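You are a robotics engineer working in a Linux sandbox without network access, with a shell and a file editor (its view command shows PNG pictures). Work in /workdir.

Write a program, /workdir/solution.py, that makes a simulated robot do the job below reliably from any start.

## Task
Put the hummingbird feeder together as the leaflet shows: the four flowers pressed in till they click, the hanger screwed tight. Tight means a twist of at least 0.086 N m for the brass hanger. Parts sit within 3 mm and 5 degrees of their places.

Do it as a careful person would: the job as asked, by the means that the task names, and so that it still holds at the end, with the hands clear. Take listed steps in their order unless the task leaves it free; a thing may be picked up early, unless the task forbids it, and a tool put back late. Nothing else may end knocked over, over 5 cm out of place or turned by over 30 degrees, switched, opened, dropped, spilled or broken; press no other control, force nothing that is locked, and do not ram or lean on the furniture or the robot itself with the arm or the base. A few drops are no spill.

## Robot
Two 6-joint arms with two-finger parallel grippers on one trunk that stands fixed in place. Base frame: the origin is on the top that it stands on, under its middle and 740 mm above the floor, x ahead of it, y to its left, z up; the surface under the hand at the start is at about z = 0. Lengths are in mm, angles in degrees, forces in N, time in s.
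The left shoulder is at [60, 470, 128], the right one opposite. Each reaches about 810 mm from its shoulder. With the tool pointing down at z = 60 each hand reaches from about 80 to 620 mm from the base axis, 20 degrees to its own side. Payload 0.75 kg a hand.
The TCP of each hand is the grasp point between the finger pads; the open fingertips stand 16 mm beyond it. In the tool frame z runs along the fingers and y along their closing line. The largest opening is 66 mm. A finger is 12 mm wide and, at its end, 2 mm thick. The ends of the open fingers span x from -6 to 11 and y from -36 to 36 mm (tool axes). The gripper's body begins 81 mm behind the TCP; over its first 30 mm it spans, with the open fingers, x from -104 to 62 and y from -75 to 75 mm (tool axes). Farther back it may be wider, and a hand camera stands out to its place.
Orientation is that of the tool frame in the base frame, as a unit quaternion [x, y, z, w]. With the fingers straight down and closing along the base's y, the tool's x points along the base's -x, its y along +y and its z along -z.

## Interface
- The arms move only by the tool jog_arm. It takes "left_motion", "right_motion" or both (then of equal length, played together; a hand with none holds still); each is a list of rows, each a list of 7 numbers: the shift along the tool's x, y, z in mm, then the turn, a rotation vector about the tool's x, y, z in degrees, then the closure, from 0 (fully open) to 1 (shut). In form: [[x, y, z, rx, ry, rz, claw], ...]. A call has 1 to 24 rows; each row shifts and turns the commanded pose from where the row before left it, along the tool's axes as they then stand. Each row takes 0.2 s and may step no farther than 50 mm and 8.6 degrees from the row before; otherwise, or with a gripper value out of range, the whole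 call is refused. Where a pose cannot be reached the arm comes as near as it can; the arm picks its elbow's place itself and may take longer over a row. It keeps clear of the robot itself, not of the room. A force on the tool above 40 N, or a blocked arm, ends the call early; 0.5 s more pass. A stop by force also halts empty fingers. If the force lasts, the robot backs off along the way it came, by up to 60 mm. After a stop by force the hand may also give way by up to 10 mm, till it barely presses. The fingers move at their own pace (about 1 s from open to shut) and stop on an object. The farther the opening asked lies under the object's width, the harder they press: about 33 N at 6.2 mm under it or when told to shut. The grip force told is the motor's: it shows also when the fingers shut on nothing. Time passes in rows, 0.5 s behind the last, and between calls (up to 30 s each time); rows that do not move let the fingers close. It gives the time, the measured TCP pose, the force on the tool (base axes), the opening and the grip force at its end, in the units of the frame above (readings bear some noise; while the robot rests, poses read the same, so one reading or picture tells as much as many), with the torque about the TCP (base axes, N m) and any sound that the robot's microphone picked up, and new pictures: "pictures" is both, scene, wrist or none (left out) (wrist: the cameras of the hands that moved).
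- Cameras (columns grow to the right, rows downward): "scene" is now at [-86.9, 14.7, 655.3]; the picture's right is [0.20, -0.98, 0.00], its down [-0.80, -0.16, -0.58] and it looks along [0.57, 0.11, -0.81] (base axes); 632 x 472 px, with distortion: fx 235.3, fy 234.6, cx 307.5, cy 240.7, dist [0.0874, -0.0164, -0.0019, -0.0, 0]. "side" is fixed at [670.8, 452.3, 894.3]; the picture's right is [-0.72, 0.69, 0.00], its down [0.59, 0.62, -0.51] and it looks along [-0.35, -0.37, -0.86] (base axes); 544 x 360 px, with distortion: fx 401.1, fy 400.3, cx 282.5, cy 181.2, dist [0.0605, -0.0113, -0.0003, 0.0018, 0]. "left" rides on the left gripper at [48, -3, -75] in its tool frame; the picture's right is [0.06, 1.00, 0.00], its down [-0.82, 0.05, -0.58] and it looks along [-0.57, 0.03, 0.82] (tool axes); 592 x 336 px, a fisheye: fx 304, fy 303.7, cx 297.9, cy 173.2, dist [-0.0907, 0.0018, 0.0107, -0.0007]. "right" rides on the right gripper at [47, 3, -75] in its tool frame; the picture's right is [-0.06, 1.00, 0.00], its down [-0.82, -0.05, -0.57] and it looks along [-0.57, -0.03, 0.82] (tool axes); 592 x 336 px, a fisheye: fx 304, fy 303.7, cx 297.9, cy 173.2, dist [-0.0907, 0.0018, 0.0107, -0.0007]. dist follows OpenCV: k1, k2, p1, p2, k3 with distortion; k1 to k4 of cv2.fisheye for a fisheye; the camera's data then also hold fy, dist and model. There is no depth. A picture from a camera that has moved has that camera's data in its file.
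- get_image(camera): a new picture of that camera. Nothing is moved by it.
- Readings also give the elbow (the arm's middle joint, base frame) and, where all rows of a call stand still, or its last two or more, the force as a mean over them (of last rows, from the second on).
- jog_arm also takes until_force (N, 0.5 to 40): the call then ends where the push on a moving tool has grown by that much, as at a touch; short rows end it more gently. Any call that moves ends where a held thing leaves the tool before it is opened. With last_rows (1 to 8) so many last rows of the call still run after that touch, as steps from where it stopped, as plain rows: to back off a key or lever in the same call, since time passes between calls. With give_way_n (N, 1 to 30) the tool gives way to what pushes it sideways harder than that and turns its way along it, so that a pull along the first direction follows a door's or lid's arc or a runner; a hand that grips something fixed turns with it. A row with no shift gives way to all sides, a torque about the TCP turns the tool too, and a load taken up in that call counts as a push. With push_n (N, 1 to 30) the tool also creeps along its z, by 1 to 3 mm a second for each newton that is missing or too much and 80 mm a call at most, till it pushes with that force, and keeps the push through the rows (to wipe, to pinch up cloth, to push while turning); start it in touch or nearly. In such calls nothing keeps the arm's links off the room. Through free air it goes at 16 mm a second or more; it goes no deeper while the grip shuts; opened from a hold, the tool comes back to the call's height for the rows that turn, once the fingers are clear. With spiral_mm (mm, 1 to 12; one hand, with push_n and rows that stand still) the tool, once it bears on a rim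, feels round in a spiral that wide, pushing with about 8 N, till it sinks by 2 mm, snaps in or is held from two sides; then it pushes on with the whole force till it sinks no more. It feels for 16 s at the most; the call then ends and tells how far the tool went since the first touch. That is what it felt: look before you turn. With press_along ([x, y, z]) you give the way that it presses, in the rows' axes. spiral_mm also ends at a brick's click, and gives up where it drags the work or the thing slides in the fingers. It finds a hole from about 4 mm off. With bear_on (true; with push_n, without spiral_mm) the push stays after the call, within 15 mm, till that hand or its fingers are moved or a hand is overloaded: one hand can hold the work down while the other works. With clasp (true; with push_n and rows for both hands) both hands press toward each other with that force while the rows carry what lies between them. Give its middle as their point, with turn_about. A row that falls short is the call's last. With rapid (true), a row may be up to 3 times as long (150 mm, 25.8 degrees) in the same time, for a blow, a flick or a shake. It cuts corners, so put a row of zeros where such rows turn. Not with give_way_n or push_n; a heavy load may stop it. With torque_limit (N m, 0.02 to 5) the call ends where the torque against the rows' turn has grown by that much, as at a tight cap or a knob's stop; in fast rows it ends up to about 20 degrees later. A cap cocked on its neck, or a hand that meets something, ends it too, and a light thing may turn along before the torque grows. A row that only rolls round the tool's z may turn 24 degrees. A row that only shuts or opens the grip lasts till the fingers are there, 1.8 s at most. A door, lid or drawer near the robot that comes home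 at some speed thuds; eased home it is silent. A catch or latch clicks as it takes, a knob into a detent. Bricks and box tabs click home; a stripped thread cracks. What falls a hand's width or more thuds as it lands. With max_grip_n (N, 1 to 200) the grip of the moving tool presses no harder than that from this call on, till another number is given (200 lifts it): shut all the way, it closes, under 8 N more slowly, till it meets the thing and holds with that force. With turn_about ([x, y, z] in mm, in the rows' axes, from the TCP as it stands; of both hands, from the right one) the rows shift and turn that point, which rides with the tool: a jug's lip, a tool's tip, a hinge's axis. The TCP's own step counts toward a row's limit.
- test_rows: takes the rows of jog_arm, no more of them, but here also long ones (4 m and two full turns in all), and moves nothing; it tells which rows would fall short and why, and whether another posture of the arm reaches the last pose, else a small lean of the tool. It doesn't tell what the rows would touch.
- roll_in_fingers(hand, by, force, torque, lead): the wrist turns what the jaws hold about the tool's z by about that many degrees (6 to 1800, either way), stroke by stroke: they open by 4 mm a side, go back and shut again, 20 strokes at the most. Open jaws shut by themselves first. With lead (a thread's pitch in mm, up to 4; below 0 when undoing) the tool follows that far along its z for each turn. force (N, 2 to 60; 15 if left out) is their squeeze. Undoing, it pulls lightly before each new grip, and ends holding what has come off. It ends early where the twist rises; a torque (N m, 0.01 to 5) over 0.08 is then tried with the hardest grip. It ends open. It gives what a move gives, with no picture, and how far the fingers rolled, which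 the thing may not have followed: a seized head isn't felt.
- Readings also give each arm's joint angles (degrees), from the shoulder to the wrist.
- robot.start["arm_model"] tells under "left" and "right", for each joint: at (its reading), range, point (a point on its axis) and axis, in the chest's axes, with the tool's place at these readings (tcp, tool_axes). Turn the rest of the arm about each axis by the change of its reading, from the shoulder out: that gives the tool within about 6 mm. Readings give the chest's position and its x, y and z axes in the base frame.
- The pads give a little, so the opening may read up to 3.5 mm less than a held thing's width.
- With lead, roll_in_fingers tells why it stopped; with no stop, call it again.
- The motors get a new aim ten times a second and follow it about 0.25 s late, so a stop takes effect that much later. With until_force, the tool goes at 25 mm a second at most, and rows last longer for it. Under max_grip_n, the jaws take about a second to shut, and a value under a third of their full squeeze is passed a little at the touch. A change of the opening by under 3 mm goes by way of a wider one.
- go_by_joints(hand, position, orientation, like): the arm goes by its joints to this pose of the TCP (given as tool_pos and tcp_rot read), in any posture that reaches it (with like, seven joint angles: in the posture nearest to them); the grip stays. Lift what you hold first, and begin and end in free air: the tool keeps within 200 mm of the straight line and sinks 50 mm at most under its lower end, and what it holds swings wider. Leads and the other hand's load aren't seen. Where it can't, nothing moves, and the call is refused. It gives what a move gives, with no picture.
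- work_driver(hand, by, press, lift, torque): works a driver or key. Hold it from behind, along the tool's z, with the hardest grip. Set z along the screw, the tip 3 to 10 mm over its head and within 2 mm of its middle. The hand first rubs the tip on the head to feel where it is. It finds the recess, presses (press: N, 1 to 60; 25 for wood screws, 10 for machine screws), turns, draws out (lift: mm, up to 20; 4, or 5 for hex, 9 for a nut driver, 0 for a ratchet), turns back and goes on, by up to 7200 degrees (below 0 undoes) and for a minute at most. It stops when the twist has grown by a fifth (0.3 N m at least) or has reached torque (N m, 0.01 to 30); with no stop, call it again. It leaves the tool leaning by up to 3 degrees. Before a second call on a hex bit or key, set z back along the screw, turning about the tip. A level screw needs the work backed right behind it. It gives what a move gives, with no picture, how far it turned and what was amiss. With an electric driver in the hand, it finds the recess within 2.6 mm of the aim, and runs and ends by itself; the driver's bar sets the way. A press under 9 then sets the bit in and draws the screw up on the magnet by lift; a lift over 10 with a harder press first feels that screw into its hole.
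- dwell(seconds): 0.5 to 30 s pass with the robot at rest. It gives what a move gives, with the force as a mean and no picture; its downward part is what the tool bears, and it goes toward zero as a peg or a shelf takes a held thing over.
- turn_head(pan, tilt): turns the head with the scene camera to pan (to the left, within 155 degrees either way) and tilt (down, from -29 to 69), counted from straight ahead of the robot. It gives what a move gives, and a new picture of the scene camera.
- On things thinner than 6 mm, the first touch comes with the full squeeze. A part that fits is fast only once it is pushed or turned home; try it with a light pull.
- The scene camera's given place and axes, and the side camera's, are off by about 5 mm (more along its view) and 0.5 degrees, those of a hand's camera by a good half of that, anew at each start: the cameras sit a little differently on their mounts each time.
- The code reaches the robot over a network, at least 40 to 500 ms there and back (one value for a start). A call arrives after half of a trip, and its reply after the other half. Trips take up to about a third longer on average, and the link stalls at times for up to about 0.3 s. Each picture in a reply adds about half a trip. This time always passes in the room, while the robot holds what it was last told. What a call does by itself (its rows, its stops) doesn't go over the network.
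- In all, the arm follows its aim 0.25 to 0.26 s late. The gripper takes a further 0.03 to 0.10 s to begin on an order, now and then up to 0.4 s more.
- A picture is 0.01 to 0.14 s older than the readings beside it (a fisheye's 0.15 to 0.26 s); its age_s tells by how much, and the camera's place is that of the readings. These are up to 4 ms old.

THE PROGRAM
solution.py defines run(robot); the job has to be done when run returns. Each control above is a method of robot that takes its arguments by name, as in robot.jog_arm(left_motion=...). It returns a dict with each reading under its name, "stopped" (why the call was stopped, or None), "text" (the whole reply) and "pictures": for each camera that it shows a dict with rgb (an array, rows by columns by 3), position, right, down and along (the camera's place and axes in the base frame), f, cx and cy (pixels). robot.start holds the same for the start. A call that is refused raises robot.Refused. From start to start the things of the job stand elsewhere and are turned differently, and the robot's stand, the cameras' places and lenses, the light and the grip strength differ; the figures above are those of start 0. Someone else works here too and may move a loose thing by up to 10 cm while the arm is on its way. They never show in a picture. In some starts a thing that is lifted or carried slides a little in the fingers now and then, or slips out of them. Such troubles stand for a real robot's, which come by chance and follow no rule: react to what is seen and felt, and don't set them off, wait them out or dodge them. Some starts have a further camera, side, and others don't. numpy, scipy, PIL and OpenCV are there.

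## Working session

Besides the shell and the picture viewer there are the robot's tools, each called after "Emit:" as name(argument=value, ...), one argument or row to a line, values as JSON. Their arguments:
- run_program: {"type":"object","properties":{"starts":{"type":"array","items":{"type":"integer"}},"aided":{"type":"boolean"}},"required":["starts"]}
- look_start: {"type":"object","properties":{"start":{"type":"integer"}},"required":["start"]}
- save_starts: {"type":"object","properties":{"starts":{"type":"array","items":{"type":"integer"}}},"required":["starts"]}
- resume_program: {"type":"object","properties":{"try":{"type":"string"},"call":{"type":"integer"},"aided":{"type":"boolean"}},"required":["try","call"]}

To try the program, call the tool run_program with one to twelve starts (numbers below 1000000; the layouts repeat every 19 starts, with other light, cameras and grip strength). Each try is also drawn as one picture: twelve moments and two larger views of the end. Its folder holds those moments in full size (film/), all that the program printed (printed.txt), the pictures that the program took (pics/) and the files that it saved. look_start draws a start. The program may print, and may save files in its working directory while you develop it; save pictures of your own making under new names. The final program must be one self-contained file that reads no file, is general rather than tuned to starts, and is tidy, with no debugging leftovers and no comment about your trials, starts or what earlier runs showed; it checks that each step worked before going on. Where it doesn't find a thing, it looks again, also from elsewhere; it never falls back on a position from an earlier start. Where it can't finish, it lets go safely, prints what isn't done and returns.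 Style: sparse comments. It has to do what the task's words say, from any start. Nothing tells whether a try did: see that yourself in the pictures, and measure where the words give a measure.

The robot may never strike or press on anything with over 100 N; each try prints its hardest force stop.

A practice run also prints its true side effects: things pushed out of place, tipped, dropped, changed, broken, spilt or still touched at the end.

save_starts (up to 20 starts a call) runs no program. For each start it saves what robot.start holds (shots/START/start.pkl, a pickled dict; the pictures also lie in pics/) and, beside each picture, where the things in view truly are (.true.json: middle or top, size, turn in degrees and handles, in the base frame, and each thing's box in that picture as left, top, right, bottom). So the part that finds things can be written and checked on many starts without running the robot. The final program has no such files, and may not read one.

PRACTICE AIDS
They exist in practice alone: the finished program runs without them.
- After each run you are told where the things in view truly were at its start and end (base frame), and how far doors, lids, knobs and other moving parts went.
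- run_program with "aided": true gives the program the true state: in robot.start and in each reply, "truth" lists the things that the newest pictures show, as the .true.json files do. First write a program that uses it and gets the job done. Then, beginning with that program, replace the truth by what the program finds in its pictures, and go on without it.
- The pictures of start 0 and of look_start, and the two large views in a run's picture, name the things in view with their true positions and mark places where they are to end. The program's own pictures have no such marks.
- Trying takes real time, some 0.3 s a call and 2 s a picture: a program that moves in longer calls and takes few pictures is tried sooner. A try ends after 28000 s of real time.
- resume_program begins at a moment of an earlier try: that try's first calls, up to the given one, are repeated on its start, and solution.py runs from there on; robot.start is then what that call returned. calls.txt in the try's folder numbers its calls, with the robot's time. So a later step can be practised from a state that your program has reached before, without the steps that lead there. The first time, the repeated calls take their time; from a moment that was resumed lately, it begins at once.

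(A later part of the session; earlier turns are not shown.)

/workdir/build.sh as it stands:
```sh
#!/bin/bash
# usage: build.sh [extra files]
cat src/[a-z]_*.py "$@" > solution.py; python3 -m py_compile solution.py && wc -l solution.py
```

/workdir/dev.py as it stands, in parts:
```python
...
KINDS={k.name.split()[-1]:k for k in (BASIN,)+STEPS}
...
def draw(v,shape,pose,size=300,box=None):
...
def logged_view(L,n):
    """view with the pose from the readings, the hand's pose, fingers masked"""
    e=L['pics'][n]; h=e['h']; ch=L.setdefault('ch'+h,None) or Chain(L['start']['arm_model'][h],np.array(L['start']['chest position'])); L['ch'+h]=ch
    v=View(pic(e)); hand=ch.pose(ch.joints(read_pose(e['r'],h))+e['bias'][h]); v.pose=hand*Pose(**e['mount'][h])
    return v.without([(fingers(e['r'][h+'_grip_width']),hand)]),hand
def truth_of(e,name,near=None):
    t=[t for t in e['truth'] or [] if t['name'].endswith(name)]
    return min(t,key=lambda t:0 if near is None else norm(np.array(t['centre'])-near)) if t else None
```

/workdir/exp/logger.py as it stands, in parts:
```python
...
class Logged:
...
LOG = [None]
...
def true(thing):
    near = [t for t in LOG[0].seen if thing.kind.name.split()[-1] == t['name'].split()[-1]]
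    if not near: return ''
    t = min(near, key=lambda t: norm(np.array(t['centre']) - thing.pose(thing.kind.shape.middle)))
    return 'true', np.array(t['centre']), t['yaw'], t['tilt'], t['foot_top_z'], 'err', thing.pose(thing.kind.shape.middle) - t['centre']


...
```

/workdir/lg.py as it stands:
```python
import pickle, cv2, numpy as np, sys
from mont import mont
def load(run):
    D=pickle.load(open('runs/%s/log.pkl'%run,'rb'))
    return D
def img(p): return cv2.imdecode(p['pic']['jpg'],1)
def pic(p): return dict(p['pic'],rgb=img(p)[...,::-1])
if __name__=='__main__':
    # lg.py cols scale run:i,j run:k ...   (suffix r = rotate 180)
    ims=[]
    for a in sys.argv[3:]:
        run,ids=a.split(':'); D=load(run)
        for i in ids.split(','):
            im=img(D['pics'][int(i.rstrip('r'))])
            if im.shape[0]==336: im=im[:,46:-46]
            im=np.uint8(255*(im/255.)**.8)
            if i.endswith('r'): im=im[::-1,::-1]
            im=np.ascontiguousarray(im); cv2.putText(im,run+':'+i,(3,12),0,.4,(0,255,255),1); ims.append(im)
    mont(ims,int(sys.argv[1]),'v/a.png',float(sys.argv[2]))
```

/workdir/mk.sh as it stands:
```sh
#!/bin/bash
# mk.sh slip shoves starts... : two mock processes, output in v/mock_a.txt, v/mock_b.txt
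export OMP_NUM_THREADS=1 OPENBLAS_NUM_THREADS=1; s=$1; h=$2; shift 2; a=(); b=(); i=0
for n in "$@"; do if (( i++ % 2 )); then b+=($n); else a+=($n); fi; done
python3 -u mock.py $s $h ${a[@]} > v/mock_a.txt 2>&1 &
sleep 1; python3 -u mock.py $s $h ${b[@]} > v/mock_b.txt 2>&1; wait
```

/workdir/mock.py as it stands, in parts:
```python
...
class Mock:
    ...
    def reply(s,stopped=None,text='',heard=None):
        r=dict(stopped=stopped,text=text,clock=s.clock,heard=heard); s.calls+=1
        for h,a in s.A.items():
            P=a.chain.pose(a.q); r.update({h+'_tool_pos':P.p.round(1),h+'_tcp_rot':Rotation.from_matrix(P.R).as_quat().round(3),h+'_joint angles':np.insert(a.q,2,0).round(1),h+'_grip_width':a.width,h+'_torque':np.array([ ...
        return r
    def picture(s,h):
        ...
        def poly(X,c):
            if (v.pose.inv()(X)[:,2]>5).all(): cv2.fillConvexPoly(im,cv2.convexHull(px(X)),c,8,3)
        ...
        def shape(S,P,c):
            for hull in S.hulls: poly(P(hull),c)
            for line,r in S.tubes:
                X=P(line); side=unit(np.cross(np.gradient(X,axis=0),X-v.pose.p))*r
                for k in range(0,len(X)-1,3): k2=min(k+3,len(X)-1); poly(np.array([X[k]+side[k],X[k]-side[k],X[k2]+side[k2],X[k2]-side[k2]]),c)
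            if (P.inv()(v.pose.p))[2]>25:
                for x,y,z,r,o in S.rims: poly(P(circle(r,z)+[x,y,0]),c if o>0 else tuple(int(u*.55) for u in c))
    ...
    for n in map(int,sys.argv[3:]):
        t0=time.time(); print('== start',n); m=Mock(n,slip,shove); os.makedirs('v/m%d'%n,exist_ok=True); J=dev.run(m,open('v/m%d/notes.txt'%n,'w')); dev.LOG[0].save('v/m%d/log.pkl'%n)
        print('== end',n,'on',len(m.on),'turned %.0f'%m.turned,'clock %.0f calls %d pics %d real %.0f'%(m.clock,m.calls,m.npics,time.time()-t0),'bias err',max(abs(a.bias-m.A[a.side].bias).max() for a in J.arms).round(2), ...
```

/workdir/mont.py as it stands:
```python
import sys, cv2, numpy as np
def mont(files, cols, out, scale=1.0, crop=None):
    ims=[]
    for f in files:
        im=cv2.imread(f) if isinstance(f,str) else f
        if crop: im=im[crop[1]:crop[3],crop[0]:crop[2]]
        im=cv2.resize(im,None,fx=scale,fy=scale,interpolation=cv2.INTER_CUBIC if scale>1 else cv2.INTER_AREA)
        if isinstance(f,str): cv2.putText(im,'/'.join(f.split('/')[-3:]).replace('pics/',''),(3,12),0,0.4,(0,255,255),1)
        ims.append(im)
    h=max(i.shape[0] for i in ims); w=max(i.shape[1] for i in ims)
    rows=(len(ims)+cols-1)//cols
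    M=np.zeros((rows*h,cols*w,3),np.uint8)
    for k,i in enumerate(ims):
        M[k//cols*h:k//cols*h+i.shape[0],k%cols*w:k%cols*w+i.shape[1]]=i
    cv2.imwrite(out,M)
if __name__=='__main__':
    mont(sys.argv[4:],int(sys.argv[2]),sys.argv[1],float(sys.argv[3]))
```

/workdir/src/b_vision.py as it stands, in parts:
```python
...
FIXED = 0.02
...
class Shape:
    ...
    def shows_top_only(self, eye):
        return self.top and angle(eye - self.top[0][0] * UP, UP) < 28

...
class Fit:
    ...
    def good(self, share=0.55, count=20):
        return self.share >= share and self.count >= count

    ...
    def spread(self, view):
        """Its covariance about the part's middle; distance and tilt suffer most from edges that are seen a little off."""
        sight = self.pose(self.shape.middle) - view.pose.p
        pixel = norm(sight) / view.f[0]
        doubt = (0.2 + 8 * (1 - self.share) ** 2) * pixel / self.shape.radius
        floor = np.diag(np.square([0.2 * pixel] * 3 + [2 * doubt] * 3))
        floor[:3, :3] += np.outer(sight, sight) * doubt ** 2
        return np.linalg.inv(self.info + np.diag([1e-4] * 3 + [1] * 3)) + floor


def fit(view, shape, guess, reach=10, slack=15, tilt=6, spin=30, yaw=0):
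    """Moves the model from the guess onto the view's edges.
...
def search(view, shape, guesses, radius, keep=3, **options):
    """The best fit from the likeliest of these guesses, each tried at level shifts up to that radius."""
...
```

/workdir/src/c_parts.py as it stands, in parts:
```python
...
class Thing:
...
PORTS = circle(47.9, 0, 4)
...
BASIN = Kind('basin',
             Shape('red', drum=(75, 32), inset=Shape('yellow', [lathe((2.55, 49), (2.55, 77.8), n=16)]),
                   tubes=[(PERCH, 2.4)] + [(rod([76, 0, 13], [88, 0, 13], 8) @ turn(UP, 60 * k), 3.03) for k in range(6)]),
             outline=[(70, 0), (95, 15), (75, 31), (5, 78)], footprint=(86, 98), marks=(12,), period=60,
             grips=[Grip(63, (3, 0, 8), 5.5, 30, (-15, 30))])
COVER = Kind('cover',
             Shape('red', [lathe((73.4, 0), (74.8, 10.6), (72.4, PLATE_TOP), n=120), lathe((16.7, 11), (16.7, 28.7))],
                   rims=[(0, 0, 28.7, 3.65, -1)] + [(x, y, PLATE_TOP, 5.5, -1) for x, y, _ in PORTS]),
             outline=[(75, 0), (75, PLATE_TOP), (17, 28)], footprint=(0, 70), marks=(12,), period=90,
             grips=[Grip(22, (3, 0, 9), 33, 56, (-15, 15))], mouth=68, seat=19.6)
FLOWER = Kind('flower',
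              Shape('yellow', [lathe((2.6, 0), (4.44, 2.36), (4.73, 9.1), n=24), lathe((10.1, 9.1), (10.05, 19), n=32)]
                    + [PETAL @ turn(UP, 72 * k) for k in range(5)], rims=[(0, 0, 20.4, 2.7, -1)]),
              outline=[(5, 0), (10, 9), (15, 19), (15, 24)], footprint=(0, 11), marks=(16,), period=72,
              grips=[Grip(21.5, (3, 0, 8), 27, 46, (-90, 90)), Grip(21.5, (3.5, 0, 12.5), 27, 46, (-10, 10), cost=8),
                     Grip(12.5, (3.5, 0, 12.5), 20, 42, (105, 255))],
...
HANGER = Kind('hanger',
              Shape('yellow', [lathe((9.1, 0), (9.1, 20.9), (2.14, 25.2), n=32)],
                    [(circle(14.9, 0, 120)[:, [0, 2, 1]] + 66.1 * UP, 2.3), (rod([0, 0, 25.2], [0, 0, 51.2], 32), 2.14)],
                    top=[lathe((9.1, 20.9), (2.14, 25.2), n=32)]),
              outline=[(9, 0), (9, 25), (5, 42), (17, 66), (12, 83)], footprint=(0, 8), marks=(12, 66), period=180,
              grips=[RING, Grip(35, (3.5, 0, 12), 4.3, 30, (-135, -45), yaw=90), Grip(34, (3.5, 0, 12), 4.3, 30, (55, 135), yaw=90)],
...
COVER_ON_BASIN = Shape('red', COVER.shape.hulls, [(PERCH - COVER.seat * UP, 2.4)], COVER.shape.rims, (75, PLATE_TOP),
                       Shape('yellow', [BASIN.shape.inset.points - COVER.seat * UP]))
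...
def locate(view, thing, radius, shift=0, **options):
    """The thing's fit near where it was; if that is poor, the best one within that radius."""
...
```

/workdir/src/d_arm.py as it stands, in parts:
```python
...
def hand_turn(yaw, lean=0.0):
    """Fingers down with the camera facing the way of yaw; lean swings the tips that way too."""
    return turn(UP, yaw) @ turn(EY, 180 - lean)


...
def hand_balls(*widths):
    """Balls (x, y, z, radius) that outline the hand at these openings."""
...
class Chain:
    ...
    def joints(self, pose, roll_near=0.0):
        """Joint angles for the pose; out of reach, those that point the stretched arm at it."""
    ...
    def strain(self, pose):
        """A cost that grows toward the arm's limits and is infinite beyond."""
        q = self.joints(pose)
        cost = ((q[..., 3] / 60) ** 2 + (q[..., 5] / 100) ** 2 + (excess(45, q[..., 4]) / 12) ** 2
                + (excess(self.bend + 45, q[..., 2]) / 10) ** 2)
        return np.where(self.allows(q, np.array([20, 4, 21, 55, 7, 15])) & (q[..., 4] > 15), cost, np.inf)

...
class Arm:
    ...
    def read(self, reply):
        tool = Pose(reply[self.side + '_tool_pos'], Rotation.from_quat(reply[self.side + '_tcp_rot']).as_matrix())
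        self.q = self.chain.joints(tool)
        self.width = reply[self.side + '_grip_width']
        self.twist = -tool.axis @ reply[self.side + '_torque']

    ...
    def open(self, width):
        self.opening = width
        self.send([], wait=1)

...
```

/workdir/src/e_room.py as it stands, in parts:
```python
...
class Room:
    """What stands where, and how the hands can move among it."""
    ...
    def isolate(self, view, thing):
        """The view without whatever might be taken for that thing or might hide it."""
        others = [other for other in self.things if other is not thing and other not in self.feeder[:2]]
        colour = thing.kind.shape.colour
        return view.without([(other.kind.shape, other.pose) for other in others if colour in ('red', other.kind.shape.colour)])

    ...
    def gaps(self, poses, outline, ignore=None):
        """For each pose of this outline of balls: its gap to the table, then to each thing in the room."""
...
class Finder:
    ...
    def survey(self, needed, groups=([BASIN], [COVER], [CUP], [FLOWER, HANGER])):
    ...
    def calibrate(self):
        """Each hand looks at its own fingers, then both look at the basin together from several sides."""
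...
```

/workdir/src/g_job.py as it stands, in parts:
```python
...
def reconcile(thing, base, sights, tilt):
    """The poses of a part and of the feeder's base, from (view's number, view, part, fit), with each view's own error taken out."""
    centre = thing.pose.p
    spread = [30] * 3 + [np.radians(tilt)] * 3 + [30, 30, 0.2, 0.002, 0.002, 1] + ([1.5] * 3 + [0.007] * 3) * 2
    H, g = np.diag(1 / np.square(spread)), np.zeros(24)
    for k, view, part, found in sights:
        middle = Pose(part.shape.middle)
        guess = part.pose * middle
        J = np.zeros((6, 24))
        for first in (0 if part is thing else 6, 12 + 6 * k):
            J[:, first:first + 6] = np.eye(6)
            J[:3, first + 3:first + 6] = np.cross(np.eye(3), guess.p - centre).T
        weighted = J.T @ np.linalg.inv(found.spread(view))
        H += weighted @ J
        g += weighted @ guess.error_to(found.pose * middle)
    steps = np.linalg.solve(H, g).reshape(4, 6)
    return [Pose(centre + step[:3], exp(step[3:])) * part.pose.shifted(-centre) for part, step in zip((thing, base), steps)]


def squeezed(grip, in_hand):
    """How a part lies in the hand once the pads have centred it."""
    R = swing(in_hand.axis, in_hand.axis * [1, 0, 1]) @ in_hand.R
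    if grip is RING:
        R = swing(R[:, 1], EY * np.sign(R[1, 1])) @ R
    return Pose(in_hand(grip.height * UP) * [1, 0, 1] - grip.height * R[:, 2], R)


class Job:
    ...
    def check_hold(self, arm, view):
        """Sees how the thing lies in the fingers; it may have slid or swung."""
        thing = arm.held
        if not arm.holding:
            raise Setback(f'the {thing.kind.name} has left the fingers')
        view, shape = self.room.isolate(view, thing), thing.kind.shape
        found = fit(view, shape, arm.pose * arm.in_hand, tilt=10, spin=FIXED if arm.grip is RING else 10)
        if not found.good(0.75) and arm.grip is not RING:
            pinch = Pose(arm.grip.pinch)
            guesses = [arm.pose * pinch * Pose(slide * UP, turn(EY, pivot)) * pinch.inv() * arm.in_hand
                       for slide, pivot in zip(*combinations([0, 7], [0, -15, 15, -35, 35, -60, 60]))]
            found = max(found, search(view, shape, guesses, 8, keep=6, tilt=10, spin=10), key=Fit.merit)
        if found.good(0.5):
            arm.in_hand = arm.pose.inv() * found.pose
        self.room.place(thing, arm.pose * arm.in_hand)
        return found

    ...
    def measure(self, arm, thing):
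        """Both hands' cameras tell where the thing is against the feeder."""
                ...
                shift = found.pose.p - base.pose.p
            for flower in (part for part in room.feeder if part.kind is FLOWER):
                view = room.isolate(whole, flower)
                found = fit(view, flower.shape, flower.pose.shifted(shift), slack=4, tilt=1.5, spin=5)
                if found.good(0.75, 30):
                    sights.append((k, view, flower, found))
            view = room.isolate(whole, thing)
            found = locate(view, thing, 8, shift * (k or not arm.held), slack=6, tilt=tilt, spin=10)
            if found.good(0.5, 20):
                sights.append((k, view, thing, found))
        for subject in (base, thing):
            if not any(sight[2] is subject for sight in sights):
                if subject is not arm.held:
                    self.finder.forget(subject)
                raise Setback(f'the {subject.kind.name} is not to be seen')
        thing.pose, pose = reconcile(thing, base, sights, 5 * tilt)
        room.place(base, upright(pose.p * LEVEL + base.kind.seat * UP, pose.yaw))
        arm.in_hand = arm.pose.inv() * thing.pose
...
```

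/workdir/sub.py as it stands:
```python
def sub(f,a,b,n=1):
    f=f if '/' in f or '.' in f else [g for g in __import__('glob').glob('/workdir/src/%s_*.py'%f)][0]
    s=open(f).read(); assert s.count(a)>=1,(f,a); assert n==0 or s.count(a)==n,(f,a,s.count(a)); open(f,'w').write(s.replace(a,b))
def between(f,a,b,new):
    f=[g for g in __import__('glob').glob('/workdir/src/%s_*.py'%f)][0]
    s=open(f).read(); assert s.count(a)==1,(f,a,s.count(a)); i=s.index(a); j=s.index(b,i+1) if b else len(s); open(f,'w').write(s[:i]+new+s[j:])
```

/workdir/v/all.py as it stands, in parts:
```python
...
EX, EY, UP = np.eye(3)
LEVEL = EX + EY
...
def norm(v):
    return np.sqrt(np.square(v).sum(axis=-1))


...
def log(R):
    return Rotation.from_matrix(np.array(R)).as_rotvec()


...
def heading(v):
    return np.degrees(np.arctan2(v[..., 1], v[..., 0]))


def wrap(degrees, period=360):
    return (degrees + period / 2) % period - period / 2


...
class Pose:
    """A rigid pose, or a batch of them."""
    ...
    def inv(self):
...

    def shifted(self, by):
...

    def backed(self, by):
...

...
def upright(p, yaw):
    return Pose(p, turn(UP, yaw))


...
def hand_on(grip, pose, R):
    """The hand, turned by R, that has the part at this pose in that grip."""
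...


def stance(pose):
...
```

```bash
cd /workdir; python3 - <<'EOF'
from sub import *
sub('mock.py',"            for hull in S.hulls: poly(P(hull),c)\n","            for hull in S.hulls: poly(P(hull),(45,70,45) if S.shows_top_only(P.inv()(v.pose.p)) else c)\n            for hull in S.top or []: poly(P(hull),c)\n")
EOF
cat > t27.py <<'EOF'
# replay measure() on logged picture pairs, compare with the truth
from dev import *
name=sys.argv[1]; kind=KINDS[name]; ims=[]
for d in sys.argv[2:]:
    L=pickle.load(open(d+'/log.pkl','rb')); P=L['pics']; prev=None; errs=[]
    for n in range(len(P)-1):
        a,b=P[n],P[n+1]
        if b['n']!=a['n']+1 or 'scene' in (a['h'],b['h']) or not any(f[0]=='feeder' for f in a['fits']+b['fits']) or not any(f[0]==name for f in a['fits']): continue
        t=truth_of(a,name,np.array(truth_of(a,'cover')['centre'])) or truth_of(b,name); c=truth_of(a,'cover')
        if not t or t['tilt']>6 or a['r'][a['h']+'_grip_width']>kind.grips[0].width+3: continue
        f=[f for f in a['fits']+b['fits'] if f[0]=='feeder'][0]
        base=Thing(COVER,upright(np.array(f[1]['p'])*LEVEL+COVER.seat*UP,c['yaw'])); base.shape=COVER_ON_BASIN
        room=Room([]); room.feeder=[Thing(BASIN,upright(base.pose.p*LEVEL,0)),base]
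        for q in (a['truth']+b['truth']):
            if q['name'].endswith('flower') and q['centre'][2]<45 and q is not t:
                s=min(base.pose(PORTS),key=lambda p:norm(p-q['centre']))
                if norm(s-base.pose.p-(np.array(q['centre'])-c['centre']))<25 and all(norm((s-u.pose.p)*LEVEL)>5 for u in room.feeder): room.feeder.append(Thing(FLOWER,upright(s*LEVEL+23*UP,q['yaw'])))
        views=[logged_view(L,k) for k in (n,n+1)]; hand=views[0][1]
        rel=np.array(t['centre'],float)-c['centre']; rel[2]=t['centre'][2]-kind.shape.middle[2]
        if prev is None or n-prev>6: in_hand=squeezed(kind.grips[0],Pose([0,0,62] if kind is HANGER else [3,0,kind.grips[0].height+8],(hand.inv()*upright([0,0,0],heading(hand.R[:,1])-90 if kind is HANGER else t['yaw'])).R))
        prev=n; thing=Thing(kind,hand*in_hand); room.loose=[thing]
        F=fit(room.isolate(views[0][0],thing),kind.shape,thing.pose,tilt=10,spin=FIXED if kind is HANGER else 10)
        if F.good(.5): thing.pose=F.pose
        sights=[]; tilt=FIXED if kind is HANGER else 10; txt=''
        for k,(whole,_) in enumerate(views):
            view,shift=room.isolate(whole,base),np.zeros(3); found=locate(view,base,25,slack=6,tilt=1.5,spin=10)
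            if found.good(.5,80): sights.append((k,view,base,found)); shift=found.pose.p-base.pose.p
            txt+=' | base %.2f'%found.share
            for flower in room.feeder[2:]:
                view=room.isolate(whole,flower); found=search(view,flower.shape,[flower.pose.shifted(shift)*upright([0,0,0],s) for s in range(0,72,12)],2,slack=4,tilt=1.5,spin=5)
                if found.good(.75,30): flower.pose=upright(flower.pose.p,found.pose.yaw); sights.append((k,view,flower,found)); txt+='+'
            view=room.isolate(whole,thing); found=locate(view,thing,8,shift*k,slack=6,tilt=tilt,spin=10); txt+=' %.2f/%d %s'%(found.share,found.count,found.pose.p-shift-base.pose.p*LEVEL-rel)
            if found.good(.5,20): sights.append((k,view,thing,found))
            if len(errs)%4==0: z=draw(view,kind.shape,found.pose,240); cv2.putText(z,'%d %.2f'%(n+k,found.share),(3,14),0,.5,(255,255,255),1); ims.append(z)
        pose,B=reconcile(thing,base,sights,5*tilt); in_hand=hand.inv()*pose
        e=pose(kind.shape.middle)-kind.shape.middle-B.p*LEVEL-rel; errs.append(e)
        if len(errs)%3==1: print(d[-3:],n,'err',e,'hand',in_hand.p,'t%.0f'%t['tilt'],txt)
    if errs: print(d,len(errs),'mean',np.mean(errs,0),'sd',np.std(errs,0))
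ims=ims[:32]; ims+=[ims[0]*0]*(-len(ims)%8)
cv2.imwrite('v/s.png',np.vstack([np.hstack(ims[i:i+8]) for i in range(0,len(ims),8)]))
EOF
python3 t27.py hanger runs/014_start1*
```

```text
101 134 err [ 0.3  -1.98 -0.62] hand [ 6.59 -0.91 56.62] t2  | base 0.95+++ 0.57/23 [ 2.    0.17 -6.95] | base 0.88 0.84/63 [ 0.25 -6.36 -1.29]
101 149 err [-1.41 -2.19  0.65] hand [ 5.9  -0.96 60.92] t2  | base 0.98++ 0.52/32 [ 0.72  0.63 -2.32] | base 0.85++ 0.72/56 [ 0.01 -0.34  0.4 ]
101 155 err [ 0.17  0.22 -0.96] hand [ 3.83 -1.05 62.21] t6  | base 0.95++ 0.57/27 [-1.01  3.79 -1.03] | base 0.87++ 0.59/55 [-4.44  8.16  0.28]
101 161 err [ 0.5  -1.1  -0.08] hand [ 4.26 -2.42 62.05] t4  | base 0.97+++ 0.58/33 [-5.36 -3.43 -1.52] | base 0.86++ 0.65/59 [-1.74 -1.04 -0.02]
101 167 err [-0.03 -0.83 -1.08] hand [ 4.   -1.71 62.52] t1  | base 0.98++ 0.63/33 [ 0.83  0.92 -0.71] | base 0.86++ 0.66/59 [-3.51  6.7   0.45]
101 173 err [-0.39  0.03 -0.08] hand [ 3.63 -0.47 61.57] t6  | base 0.94++ 0.73/30 [-2.9   1.88 -0.01] | base 0.85++ 0.64/56 [-3.3   0.16 -0.  ]
101 179 err [-1.42 -2.31  0.36] hand [ 6.24 -1.73 61.29] t1  | base 0.99++ 0.56/29 [ 0.82  0.64 -0.31] | base 0.87++ 0.69/54 [ 0.64 -0.31  0.27]
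runs/014_start101 20 mean [-0.54 -0.87 -0.63] sd [0.86 1.14 0.82]
103 254 err [-0.15 -0.3  -0.64] hand [ 1.99 -0.69 66.15] t0  | base 0.94++ 0.61/23 [-2.01 -0.68  3.05] | base 0.84+ 0.70/45 [-1.29 -0.29 -0.74]
103 262 err [-0.02 -4.15 -2.24] hand [ 5.76 -1.22 67.91] t4  | base 0.93++ 0.54/19 [ 0.23 -3.21 -1.16] | base 0.86 0.80/48 [-0.03 -7.22 -2.4 ]
runs/014_start103 6 mean [ 0.22 -1.28 -1.56] sd [0.5  1.5  0.59]
```

View /workdir/v/s.png

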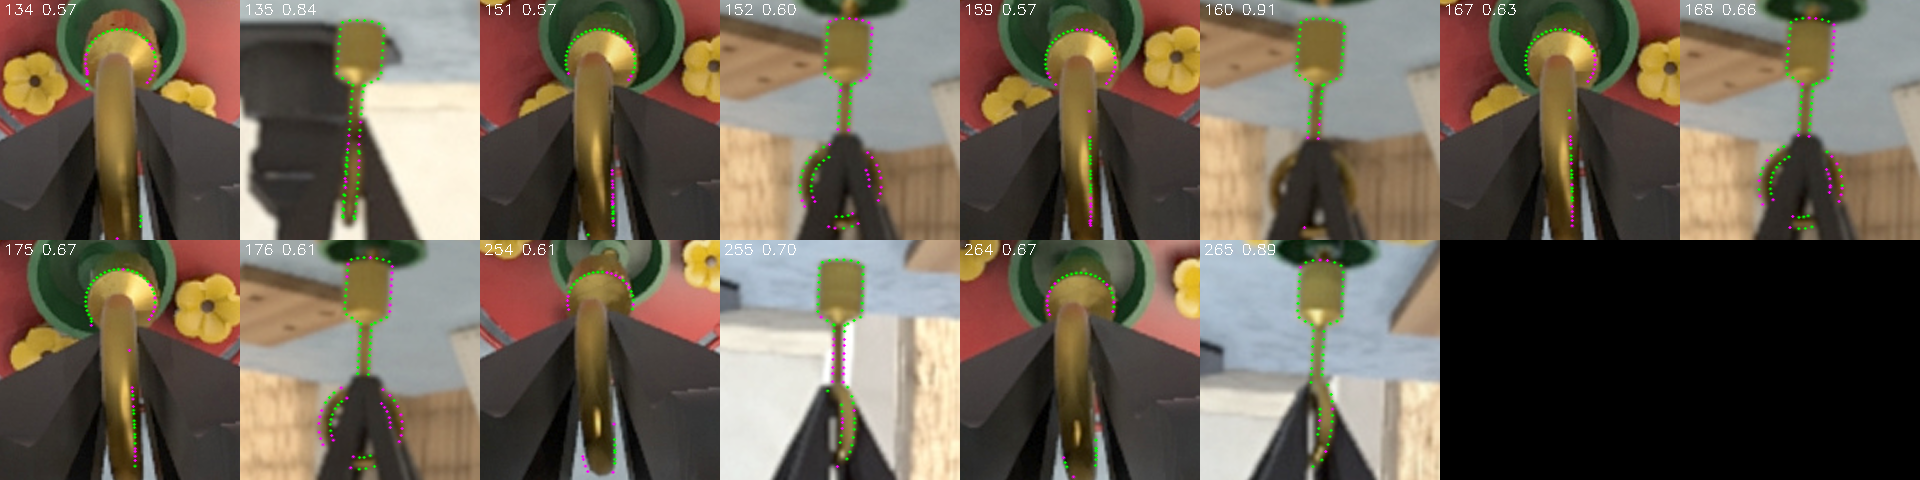

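```bash
cd /workdir; python3 - <<'EOF'
from sub import *
sub('b','''        doubt = (0.2 + 8 * (1 - self.share) ** 2) * pixel / self.shape.radius
''','''        doubt = (0.2 + 8 * (1 - self.share) ** 2 + bool(self.shape.top)) * pixel / self.shape.radius
''')
sub('g','''    spread = [30] * 3 + [np.radians(tilt)] * 3''','''    spread = [4] * 3 + [np.radians(tilt)] * 3''')
sub('g','''            if found.good(0.5, 20):
                sights.append((k, view, thing, found))''','''            if found.good(0.45, 15):
                sights.append((k, view, thing, found))''')
sub('g','''        if found.good(0.5):
            arm.in_hand''','''        if found.good(0.5, 15):
            arm.in_hand''')
EOF
./build.sh exp/logger.py && time ./mk.sh 0 0 0 1 2 3 4 16 15 18; cat v/mock_a.txt v/mock_b.txt | grep -v "grasp\|Fitted the [fca]" | cut -c1-150
```

```text
1847 solution.py
== start 0
   put basin tilt 0 low -0.1 [166.47 -69.23   0.  ]
   put basin tilt 0 low -0.1 [216.92   0.62   0.  ]
Fitted the hanger, 0.1 mm from its place.
The feeder is put together.
== end 0 on 8 turned 1632 clock 663 calls 289 pics 124 real 37 bias err 0.48
== start 2
   put basin tilt 0 low 0.5 [219.43  31.13   0.  ]
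   put basin tilt 0 low -0.3 [220.79   7.17   0.  ]
   put flower tilt 100 low 0.1 [432.46  80.6    0.  ]
   LIMIT [-50.51  44.75  26.12 -30.32 126.2  -69.77]
Setback: the left arm stopped: out of reach
Fitted the hanger, 0.3 mm from its place.
The feeder is put together.
== end 2 on 8 turned 1631 clock 694 calls 308 pics 132 real 42 bias err 0.4
== start 4
   put basin tilt 0 low 0.8 [220.6    0.75   0.  ]
   TOUCH 166 right table -11.6 [ 321.09 -430.85   18.54] hanger
   put hanger tilt 0 low -0.0 [ 189.92 -297.72    0.  ]
Fitted the hanger, 0.3 mm from its place.
The feeder is put together.
== end 4 on 8 turned 1637 clock 652 calls 292 pics 123 real 36 bias err 0.52
== start 15
   put basin tilt 1 low -0.3 [209.54  26.48   0.  ]
   put basin tilt 1 low -0.4 [220.29  -4.51   0.  ]
Setback: no way to handle the flower
Setback: no way to handle the flower
Setback: no way to handle the flower
Setback: no way to handle the flower
Setback: no way to handle the flower
Setback: no way to handle the flower
Setback: no way to handle the flower
Setback: no way to handle the flower
Setback: no way to handle the flower
Setback: no way to handle the flower
Setback: no way to handle the flower
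Not done: flower, ant guard cup, hanger
== end 15 on 5 turned 0 clock 333 calls 139 pics 97 real 41 bias err 0.42
== start 1
   put basin tilt 1 low -0.5 [211.57  17.06   0.  ]
Fitted the hanger, 0.2 mm from its place.
The feeder is put together.
== end 1 on 8 turned 1631 clock 624 calls 277 pics 119 real 33 bias err 0.47
== start 3
   put basin tilt 0 low 0.1 [272.74 -90.19   0.  ]
   put basin tilt 0 low 0.0 [219.42 -31.01   0.  ]
   TOUCH 173 right hanger -13.9 [ 493.6  -128.96   82.11] None
Setback: the hanger is not properly gripped
Fitted the hanger, 0.1 mm from its place.
The feeder is put together.
== end 3 on 8 turned 1657 clock 665 calls 296 pics 126 real 36 bias err 0.83
== start 16
   put basin tilt 0 low 0.0 [226.08   3.25   0.  ]
   TOUCH 168 right table -11.6 [ 200.61 -264.37   19.02] hanger
   TOUCH 171 right table -2.3 [427.41 -22.72  28.12] hanger
   put hanger tilt 96 low 0.1 [428.54 -17.98   0.  ]
   TOUCH 183 left table -11.6 [427.48 -19.58  18.2 ] hanger
   put hanger tilt 1 low 0.0 [289.5  220.39   0.  ]
   LIMIT [-35.09  31.91  60.64 -22.01 126.07 -26.04]
Setback: the left arm stopped: out of reach
Fitted the hanger, 0.3 mm from its place.
The feeder is put together.
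== end 16 on 8 turned 1647 clock 702 calls 311 pics 139 real 41 bias err 0.44
== start 18
   put basin tilt 0 low -0.3 [223.36  -1.87   0.  ]
Setback: no clear way for the left arm
Fitted the hanger, 0.1 mm from its place.
The feeder is put together.
== end 18 on 8 turned 1633 clock 619 calls 273 pics 121 real 31 bias err 0.72
real	2m36.598s
user	4m50.168s
sys	0m4.955s
```

```bash
cd /workdir; grep -n "hanger" v/m3/notes.txt | head -16 | cut -c1-200; echo; grep -n -B6 -A3 "SETBACK" v/m18/notes.txt | cut -c1-200; echo; grep -n -B8 "SETBACK" v/m15/notes.txt | head -30 | cut -c1-200; grep -n "register\|board" v/m15/notes.txt | cut -c1-150; grep -n -B6 "SETBACK" v/m2/notes.txt | cut -c1-200;  grep -n -B6 "SETBACK" v/m16/notes.txt | cut -c1-200
```

```text
44:[28 45s p12]   inspect [192.  12.  12.] (flower hanger)
50:[30 48s p13]   inspect [ 171. -216.   12.] (flower hanger)
54:[32 51s p14]   inspect [ 495. -135.   12.] (flower hanger)
56:[34 54s p15]    recognise -> [ 504. -123.   12.] (p15 hanger fit<492.7 -130.3 17.1 y51 t0.2> 1.00/75)
57:[34 54s p15]    register -> hanger<492.7 -130.3 17.1 y51 t0.2> 
474:[264 409s p106] advance hanger
475:[264 409s p106]  survey hanger
480:[267 419s p107]  reach_for right hanger<492.7 -130.3 17.1 y51 t0.2> grip66 <492.6 -130.6 79.1 y-129 t180.0>
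482:[269 423s p108]   locate -> p108 hanger fit<494.5 -129.3 17.1 y51 t0.3> 1.00/63
484:[271 425s p109]   locate -> p109 hanger fit<494.4 -129.7 17.1 y51 t0.3> 1.00/80
486:[273 427s p110]   locate -> p110 hanger fit<494.1 -130.0 17.1 y51 t0.3> 0.99/98
487:[273 427s p110]  close_on right hanger<494.1 -130.0 17.1 y51 t0.3>
489:[274 429s p110]   SETBACK the hanger is not properly gripped
497:[277 434s p110] advance hanger
498:[277 434s p110]  survey hanger
502:[279 439s p111]  reach_for right hanger<494.1 -130.0 17.1 y51 t0.3> grip66 <494.0 -130.3 79.1 y-129 t180.0>

410-[228 354s p94]   open -> left 0 45
411-[228 354s p94]  lift left
412-[229 356s p94]   line -> left <32.0 245.3 45.9 y90 t179.9> err [ 0.5  2.1 -0.7  0.5 -0.2 -0.1] F [0 0 0]
413-[230 356s p95]  check_hold -> p95 ant guard cup fit<31.7 250.4 21.0 y0 t1.0> 1.00/299 in hand <2.8 -0.9 24.3 y89 t179.5> w 45
414-[230 356s p95]  plan -> 0 (grip15 0) <219.8 -0.4 48.3 y0 t0.0> <221.3 -3.0 72.3 y120 t180.0> True
415-[230 356s p95]  mount left <219.8 -0.4 48.3 y0 t0.0> <221.3 -3.0 72.3 y120 t180.0>
416:[230 356s p95]    SETBACK no clear way for the left arm
417-[230 356s p95] recover left
418-[230 356s p95]  lift left
419-[231 358s p95]   line -> left <32.5 247.4 65.3 y89 t179.4> err [-0.5 -0.6 -0.2 -0.1  0.1  0.1] F [0 0 0]

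304-[171 264s p70]     locate -> p70 cover fit<223.7 -2.6 19.5 y-0 t0.4> 0.97/262
305-[171 264s p70]     locate -> p70 flower fit<221.4 47.0 24.8 y76 t0.9> 1.00/45
306-[171 264s p70]    measure -> flower<222.4 45.7 23.0 y75 t0.4> cover<222.1 -1.9 19.6 y-0 t0.0> rel <-0.2 47.6 3.4 y76 t0.4>  
307-[171 264s p70] advance flower
308-[171 264s p70]  survey flower
309-[172 270s p70]   travel -> left <300.0 469.9 228.0 y180 t180.0> err [ 0.3  0.2 -0.1 -0.  -0.   0. ] [  1.  -21.8 112.2   1.3  89.   -1.3]
310-[173 275s p70]   travel -> right <300.0 -470.1 228.0 y180 t180.0> err [ 0.4  0.1  0.6  0.1 -0.2 -0.1] [ -0.4 -22.7 112.1  -3.3  89.3  -3.2]
311-[174 276s p71]  basin_spot -> [220.   0.   0.] 0.00 0.00
312:[174 276s p71]   SETBACK no way to handle the flower
313-[174 276s p71] recover left
314-[174 276s p71] recover right
315-[174 276s p71] advance flower
316-[174 276s p71]  survey flower
317-[175 277s p72]  basin_spot -> [220.   0.   0.] 0.00 0.00
318:[175 277s p72]   SETBACK no way to handle the flower
319-[175 277s p72] recover left
320-[175 277s p72] recover right
321-[175 277s p72] advance flower
322-[175 277s p72]  survey flower
323-[176 278s p73]  basin_spot -> [220.   0.   0.] 0.00 0.00
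324:[176 278s p73]   SETBACK no way to handle the flower
--
380-[205 316s p86]     locate -> p86 cover fit<222.6 -2.1 19.8 y2 t0.3> 0.98/274
381-[205 316s p86]     locate -> p86 flower fit<174.1 0.7 25.0 y45 t1.0> 1.00/46
382-[205 316s p86]    measure -> flower<174.0 -3.1 23.1 y44 t0.4> cover<221.9 -3.1 19.6 y-0 t0.0> rel <-47.8 -0.0 3.5 y44 t0.4>  
383-[205 316s p86] advance flower
384-[205 316s p86]  survey flower
385-[206 320s p86]   travel -> left <300.0 469.9 228.0 y180 t180.0> err [-0.5 -0.2 -0.8  0.1  0.2 -0.2] [  0.8 -21.8 112.4   1.4  89.1  -1.3]
386-[207 325s p86]   travel -> right <300.0 -470.1 228.0 y180 t180.0> err [-1.   0.4  0.9  0.1  0.2 -0. ] [ -0.3 -22.6 112.   -3.3  89.9  -3.1]
387-[208 326s p87]  basin_spot -> [220.   0.   0.] 0.00 0.00
8:[7 12s p2]    find_board -> board <456.3 -121.0 0.0 y95 t0.0>
13:[9 15s p3]     register -> basin<432.6 182.7 0.0 y-5 t0.0>  [ 0.  -0.1 -0.2 -0.8  0.8 -0.3] [0. 0. 0. 0. 0. 0.]
19:[13 21s p5]   register -> basin<425.3 174.1 0.0 y-7 t0.0>  [-0.7 -0.2 -0.2 -1.5  1.   1.4] [-0.4  0.2  0.1  4.5  0.9  1.4]
25:[17 26s p7]   register -> basin<422.9 173.4 0.0 y-8 t0.0>  [-1.1 -0.4  0.  -1.2  1.   1.2] [ 0.3 -0.2  0.7  3.4  0.4  3.2]
31:[21 32s p9]   register -> basin<423.1 174.0 0.0 y-7 t0.0>  [-1.  -0.4  0.  -1.2  1.   1.3] [ 0.3 -0.1  0.7  3.3  0.4  3.2]
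39:[26 43s p11]    register -> cover<254.6 422.6 0.0 y71 t0.0>  [-1.  -0.7  0.3 -1.3  0.9  1.3] [ 0.4 -0.1  0.7  3.3  0.4  3.2]
43:[28 46s p12]    register -> cup<160.2 176.2 1.2 y2 t0.4> 
47:[30 49s p13]    register -> flower<212.4 -212.4 0.2 y68 t0.6> 
49:[30 49s p13]    register -> hanger<235.8 -155.2 -0.9 y173 t0.7> 
53:[32 52s p14]    register -> flower<304.3 -53.5 0.9 y77 t0.4> 
57:[34 55s p15]    register -> flower<547.1 -37.4 8.3 y-3 t73.1> 
61:[36 58s p16]    register -> flower<442.3 -315.9 0.3 y7 t0.5> 
96:[57 92s p23]    register -> basin<211.2 28.4 0.0 y0 t0.0>  [-1.  -0.7  0.3 -1.3  0.9  1.2] [ 0.4 -0.1  0.7  3.3  0.4  3.2]
251:[141 224s p58]    register -> basin<221.0 -1.7 0.0 y-0 t0.0>  [-0.9 -0.7  0.3 -1.3  0.9  1.3] [0.4 0.  0.5 3.4 0.5 3.2]
339-[196 309s p77]     locate -> p77 flower fit<252.6 39.4 25.6 y-162 t0.6> 1.00/47
340-[196 309s p77]    measure -> flower<255.9 41.2 23.0 y-162 t0.4> cover<222.3 7.1 19.6 y-45 t0.0> rel <-0.1 47.9 3.4 y-118 t0.4>  
341-[196 309s p77] advance flower
342-[196 309s p77]  survey flower
343-[197 314s p77]   travel -> right <300.0 -469.9 227.8 y180 t180.0> err [-0.3  0.3 -1.1  0.   0.2  0.1] [  0.3 -22.2 112.4   0.2  89.2   1.2]
344-[198 318s p77]    >> out of reach
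345:[198 318s p77]    SETBACK the left arm stopped: out of reach
531-[301 467s p122]    press -> left 2 <302.9 218.3 37.0 y165 t131.2> F [0.  0.  0.1] 
532-[302 468s p122]    open -> left 30 30.00
533-[303 470s p122]    line -> left <335.8 209.2 66.6 y165 t131.3> err [ 0.4 -0.5 -0.2 -0.2 -0.3 -0. ] F [0 0 0]
534-[303 470s p122] advance hanger
535-[303 470s p122]  survey hanger
536-[304 474s p122]    >> out of reach
537:[304 474s p122]    SETBACK the left arm stopped: out of reach
```

```bash
cd /workdir; python3 - <<'EOF'
import json,glob,pickle
for n in (15,10,13,4,16,3):
    T=json.load(open(glob.glob('shots/%d/pics/*scene.true.json'%n)[0]))['things']
    print(n,[(t['name'].split()[-1],t['centre'],t['yaw'],t['tilt']) for t in T if t['name'].split()[-1] in ('board','flower','hanger','basin','cover','cup')])
print(pickle.load(open('shots/0/start.pkl','rb'))['arm_model']['left']['range'])
EOF
ls shots/15/pics
```

```text
15 [('basin', [422.0, 172.0, 39.0], 172.0, 0), ('cover', [256.0, 422.0, 14.0], 160.0, 0), ('cup', [160.0, 174.0, 11.0], -150.0, 0), ('hanger', [235.0, -156.0, 42.0], -8.0, 0), ('flower', [555.0, -47.0, 11.0], 31.0, 74), ('flower', [305.0, -54.0, 12.0], 5.0, 0), ('flower', [442.0, -315.0, 12.0], 79.0, 0), ('flower', [211.0, -212.0, 12.0], 140.0, 0), ('board', [466.0, -121.0, 14.0], -85.0, 0)]
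10 [('basin', [364.0, 141.0, 39.0], 79.0, 0), ('cover', [356.0, 435.0, 14.0], 165.0, 0), ('cup', [107.0, 106.0, 11.0], -176.0, 0), ('hanger', [265.0, -272.0, 42.0], 140.0, 0), ('flower', [466.0, -219.0, 12.0], -164.0, 0), ('flower', [279.0, -37.0, 12.0], -86.0, 0), ('flower', [491.0, -27.0, 12.0], 52.0, 0), ('flower', [291.0, -66.0, 11.0], 11.0, 75), ('board', [370.0, -180.0, 14.0], -90.0, 0)]
13 [('basin', [313.0, 139.0, 39.0], 23.0, 0), ('cover', [491.0, 415.0, 14.0], -10.0, 0), ('cup', [211.0, 311.0, 11.0], 120.0, 0), ('hanger', [408.0, -320.0, 42.0], 164.0, 0), ('flower', [251.0, -240.0, 12.0], -22.0, 0), ('flower', [516.0, -50.0, 12.0], -75.0, 0), ('flower', [301.0, -316.0, 11.0], 151.0, 74), ('flower', [537.0, 72.0, 12.0], -102.0, 0), ('board', [370.0, -180.0, 14.0], -90.0, 0)]
4 [('basin', [379.0, 40.0, 39.0], -40.0, 0), ('cover', [366.0, 303.0, 14.0], -106.0, 0), ('cup', [195.0, 213.0, 11.0], -179.0, 0), ('hanger', [321.0, -431.0, 7.0], -8.0, 96), ('flower', [200.0, -162.0, 12.0], 3.0, 0), ('flower', [488.0, -372.0, 12.0], -152.0, 0), ('flower', [174.0, -216.0, 12.0], -8.0, 0), ('flower', [458.0, -152.0, 12.0], 34.0, 0), ('board', [351.0, -271.0, 14.0], -89.0, 0)]
16 [('basin', [270.0, 27.0, 39.0], -166.0, 0), ('cover', [366.0, 266.0, 14.0], 25.0, 0), ('cup', [195.0, 350.0, 11.0], -38.0, 0), ('hanger', [204.0, -259.0, 7.0], 124.0, 96), ('flower', [521.0, -314.0, 12.0], -24.0, 0), ('flower', [114.0, -92.0, 12.0], -85.0, 0), ('flower', [504.0, -111.0, 12.0], -17.0, 0), ('flower', [383.0, -393.0, 12.0], -28.0, 0), ('board', [320.0, -230.0, 14.0], -90.0, 0)]
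3 [('basin', [412.0, 108.0, 39.0], 106.0, 0), ('cover', [366.0, 336.0, 14.0], -11.0, 0), ('cup', [229.0, 131.0, 11.0], -50.0, 0), ('hanger', [492.0, -130.0, 58.0], -130.0, 0), ('flower', [176.0, -215.0, 12.0], -58.0, 0), ('flower', [481.0, -51.0, 12.0], 12.0, 0), ('flower', [196.0, 10.0, 12.0], 7.0, 0), ('flower', [249.0, 30.0, 12.0], -80.0, 0), ('board', [429.0, -213.0, 14.0], -112.0, 0)]
[[-175.0, 175.0], [-104.0, 70.0], [0.0, 0.0], [2.0, 178.0], [-175.0, 175.0], [-105.0, 126.0], [-175.0, 175.0]]
000_left.json
000_left.png
000_left.true.json
000_right.json
000_right.png
000_right.true.json
000_scene.json
000_scene.png
000_scene.true.json
000_side.json
000_side.png
000_side.true.json
```

```bash
cd /workdir; cat > t28.py <<'EOF'
import mock,dev
from dev import *
exec(open('exp/logger.py').read(),dev.__dict__)
m=mock.Mock(int(sys.argv[1])); robot=dev.LOG[0]=dev.Logged(m,open('/dev/null','w')); J=dev.Job(robot); robot.arms=J.arms
J.finder.calibrate(); J.finder.survey(FLOWER); room=J.room
th=[t for t in room.loose if t.pose.tilt>30][0]; pose=th.pose; kind=th.kind
print(pose.p,pose.axis,heading(pose.axis),room.board.p,room.board.yaw)
tilt=stance(pose); yaws, tilts = heading(pose.axis) + np.array([180, 0]), np.array([tilt, -tilt])
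for (g,l) in kind.holds:
  for y,t in zip(yaws,tilts):
    lean=wrap(l+t)
    if abs(lean)>70: continue
    H=hand_on(g,pose,hand_turn(y,lean)); 
    st=[(a.chain.strain(H[None] if 0 else Pose(H.p[None],H.R[None]))[0],a.chain.strain(Pose(H.backed(60).p[None],H.R[None]))[0],a.chain.joints(H).round()) for a in J.arms]
    if l%10==0: print(g.height,g.pinch[2],l,'yaw %.0f lean %.0f'%(y,lean),'L %.0f %.0f %s R %.0f %.0f %s'%(*st[0],*st[1]),room.gaps(H,hand_balls(g.opening,g.width),th)[:3].round())
EOF
python3 t28.py 15; grep -h "flower" runs/012_start34/notes.txt 2>/dev/null | head
```

```text
[547.1  -37.35   8.35] [ 0.64 -0.72  0.29] -48.39363294266336 [ 472.36 -120.12    0.  ] 95.6804324801488
21.5 8 -90 yaw 132 lean -17 L inf inf [ -46.   71.   11.   -1.   80. -178.] R inf inf [ 45.  71.  11. -17.  98. -89.] [  6. -21.   1.]
21.5 8 -80 yaw 132 lean -7 L inf inf [ -46.   71.   11.   -0.   91. -178.] R inf inf [ 42.  71.  11.  -7.  98. -90.] [  6. -22.   2.]
21.5 8 -70 yaw 132 lean 3 L inf inf [ -46.   71.   11.    0.  100. -178.] R inf inf [ 39.  71.  11.   3.  98. -92.] [  6. -22.   4.]
21.5 8 -60 yaw 132 lean 13 L inf inf [ -46.   72.   11.    0.  110. -178.] R inf inf [ 36.  71.  11.  13.  99. -94.] [  6. -22.   4.]
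21.5 8 -50 yaw 132 lean 23 L inf inf [ -46.   73.   11.    1.  119. -178.] R inf inf [ 33.  72.  11.  23. 100. -95.] [  5. -22.   4.]
21.5 8 -40 yaw 132 lean 33 L inf inf [ -47.   75.   11.    1.  127. -178.] R inf inf [ 30.  73.  11.  33. 101. -97.] [  5. -18.   4.]
21.5 8 -30 yaw 132 lean 43 L inf inf [ -47.   76.   11.    2.  136. -177.] R inf inf [ 28.  75.  11.  43. 102. -98.] [ 5. -4.  4.]
21.5 8 -20 yaw 132 lean 53 L inf inf [ -47.   78.   11.    2.  144. -177.] R inf inf [ 26.  78.  11.  52. 103. -99.] [ 2. 14.  4.]
21.5 8 -10 yaw 132 lean 63 L inf inf [ -47.   80.   11.    3.  152. -176.] R inf inf [ 24.  80.  11.  62. 105. -99.] [-15.  32.   4.]
21.5 8 10 yaw -48 lean -63 L inf inf [-47.  80.  11.   3. 152.   4.] R inf inf [ 24.  81.  11.  61. 105.  80.] [-50.  45.   4.]
21.5 8 20 yaw -48 lean -53 L inf inf [-47.  78.  11.   2. 144.   3.] R inf inf [ 25.  78.  11.  52. 103.  81.] [-27.  36.   4.]
21.5 8 30 yaw -48 lean -43 L inf inf [-47.  76.  11.   2. 135.   3.] R inf inf [ 27.  76.  11.  43. 102.  82.] [-3. 22.  4.]
21.5 8 40 yaw -48 lean -33 L inf inf [-47.  75.  11.   1. 127.   2.] R inf inf [ 30.  74.  11.  33. 101.  83.] [6. 8. 4.]
21.5 8 50 yaw -48 lean -23 L inf inf [-46.  73.  11.   1. 118.   2.] R inf inf [ 32.  72.  11.  23. 100.  84.] [ 6. -6.  3.]
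21.5 8 60 yaw -48 lean -13 L inf inf [-46.  72.  11.   0. 110.   2.] R inf inf [35. 71. 11. 13. 99. 86.] [  6. -18.   2.]
21.5 8 70 yaw -48 lean -3 L inf inf [-46.  72.  11.   0. 100.   2.] R inf inf [39. 71. 11.  3. 98. 87.] [  6. -22.   2.]
21.5 8 80 yaw -48 lean 7 L inf inf [-46.  71.  11.  -0.  91.   2.] R inf inf [42. 71. 11. -7. 98. 89.] [  6. -22.   2.]
21.5 8 90 yaw -48 lean 17 L inf inf [-46.  71.  11.  -1.  80.   2.] R inf inf [ 45.  71.  11. -17.  98.  91.] [  5. -22.   2.]
21.5 12.5 -10 yaw 132 lean 63 L inf inf [ -47.   80.   11.    3.  152. -176.] R inf inf [ 24.  80.  11.  62. 105. -99.] [-12.  35.   6.]
21.5 12.5 10 yaw -48 lean -63 L inf inf [-47.  80.  11.   3. 152.   4.] R inf inf [ 24.  80.  11.  61. 105.  80.] [-49.  48.   6.]
12.5 12.5 110 yaw -48 lean 37 L inf 0 [-46.  62.  35.  -2.  47.   4.] R inf inf [ 51.  74.  11. -37. 100.  95.] [  6. -22.  -3.]
12.5 12.5 120 yaw -48 lean 47 L 3 4 [-46.  54.  54.  -5.  25.   6.] R inf inf [ 54.  76.  11. -47. 101.  96.] [  6. -22.  -3.]
12.5 12.5 130 yaw -48 lean 57 L inf inf [-45.  52.  65. -22.   6.  24.] R inf inf [ 56.  79.  11. -56. 102.  98.] [ -5. -22.  -4.]
12.5 12.5 140 yaw -48 lean 67 L inf inf [ -45.   52.   72. -166.   11.  167.] R inf inf [ 57.  81.  11. -66. 103.  99.] [-22. -18.  -9.]
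12.5 12.5 220 yaw 132 lean -67 L inf inf [ -45.   52.   73. -167.   12.  -12.] R inf inf [ 57.  82.  11. -65. 103. -81.] [-60. -18. -11.]
12.5 12.5 230 yaw 132 lean -57 L inf inf [ -45.   52.   67.  -28.    5. -150.] R inf inf [ 56.  79.  11. -56. 102. -82.] [-37. -18.  -5.]
12.5 12.5 240 yaw 132 lean -47 L inf inf [ -46.   53.   57.   -5.   23. -173.] R inf inf [ 54.  77.  11. -47. 101. -83.] [-13. -22.  -4.]
12.5 12.5 250 yaw 132 lean -37 L inf inf [ -46.   60.   40.   -2.   44. -176.] R inf inf [ 52.  74.  11. -37. 100. -84.] [  6. -22.  -2.]
```

```bash
cd /workdir; python3 - <<'EOF'
from dev import *
ims=[cv2.imread('shots/15/pics/000_%s.png'%c) for c in ('scene','side')]
ims=[cv2.resize(i,None,fx=760/i.shape[0],fy=760/i.shape[0],interpolation=cv2.INTER_CUBIC) for i in ims if i is not None]
cv2.imwrite('v/s.png',np.hstack(ims)[:,:2000])
for n in range(19):
    T=json.load(open(glob.glob('shots/%d/pics/*scene.true.json'%n)[0]))['things']
    print(n,[(t['name'],t['centre'],t['yaw'],t['size']) for t in T if t['name'].split()[-1] not in ('flower','hanger','basin','cover','cup','board')])
EOF
```

```text
0 [('feeder leaflet', [651.0, -5.0, 133.0], -90.0, [420.0, 193.0, 265.0])]
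1 [('feeder leaflet', [641.0, 309.0, 133.0], -86.0, [420.0, 193.0, 265.0])]
2 [('feeder leaflet', [675.0, 286.0, 133.0], -93.0, [420.0, 193.0, 265.0])]
3 [('feeder leaflet', [679.0, 279.0, 133.0], -86.0, [420.0, 193.0, 265.0])]
4 [('feeder leaflet', [709.0, 126.0, 133.0], -89.0, [420.0, 193.0, 265.0])]
5 [('feeder leaflet', [692.0, 228.0, 133.0], -94.0, [420.0, 193.0, 265.0])]
6 [('feeder leaflet', [618.0, -67.0, 133.0], -92.0, [420.0, 193.0, 265.0])]
7 [('feeder leaflet', [584.0, 268.0, 133.0], -86.0, [420.0, 193.0, 265.0])]
8 [('feeder leaflet', [704.0, 168.0, 133.0], -85.0, [420.0, 193.0, 265.0])]
9 [('feeder leaflet', [702.0, 88.0, 133.0], -88.0, [420.0, 193.0, 265.0])]
10 [('feeder leaflet', [679.0, 297.0, 133.0], -88.0, [420.0, 193.0, 265.0])]
11 [('feeder leaflet', [705.0, 127.0, 133.0], -92.0, [420.0, 193.0, 265.0])]
12 [('feeder leaflet', [532.0, 138.0, 133.0], -88.0, [420.0, 193.0, 265.0])]
13 [('feeder leaflet', [712.0, 185.0, 133.0], -90.0, [420.0, 193.0, 265.0])]
14 []
15 [('feeder leaflet', [672.0, 231.0, 133.0], -91.0, [420.0, 193.0, 265.0])]
16 [('feeder leaflet', [666.0, 159.0, 133.0], -91.0, [420.0, 193.0, 265.0])]
17 [('feeder leaflet', [643.0, 196.0, 133.0], -86.0, [420.0, 193.0, 265.0])]
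18 [('canning jar', [570.0, 800.0, 59.0], -101.0, [78.0, 74.0, 118.0])]
```

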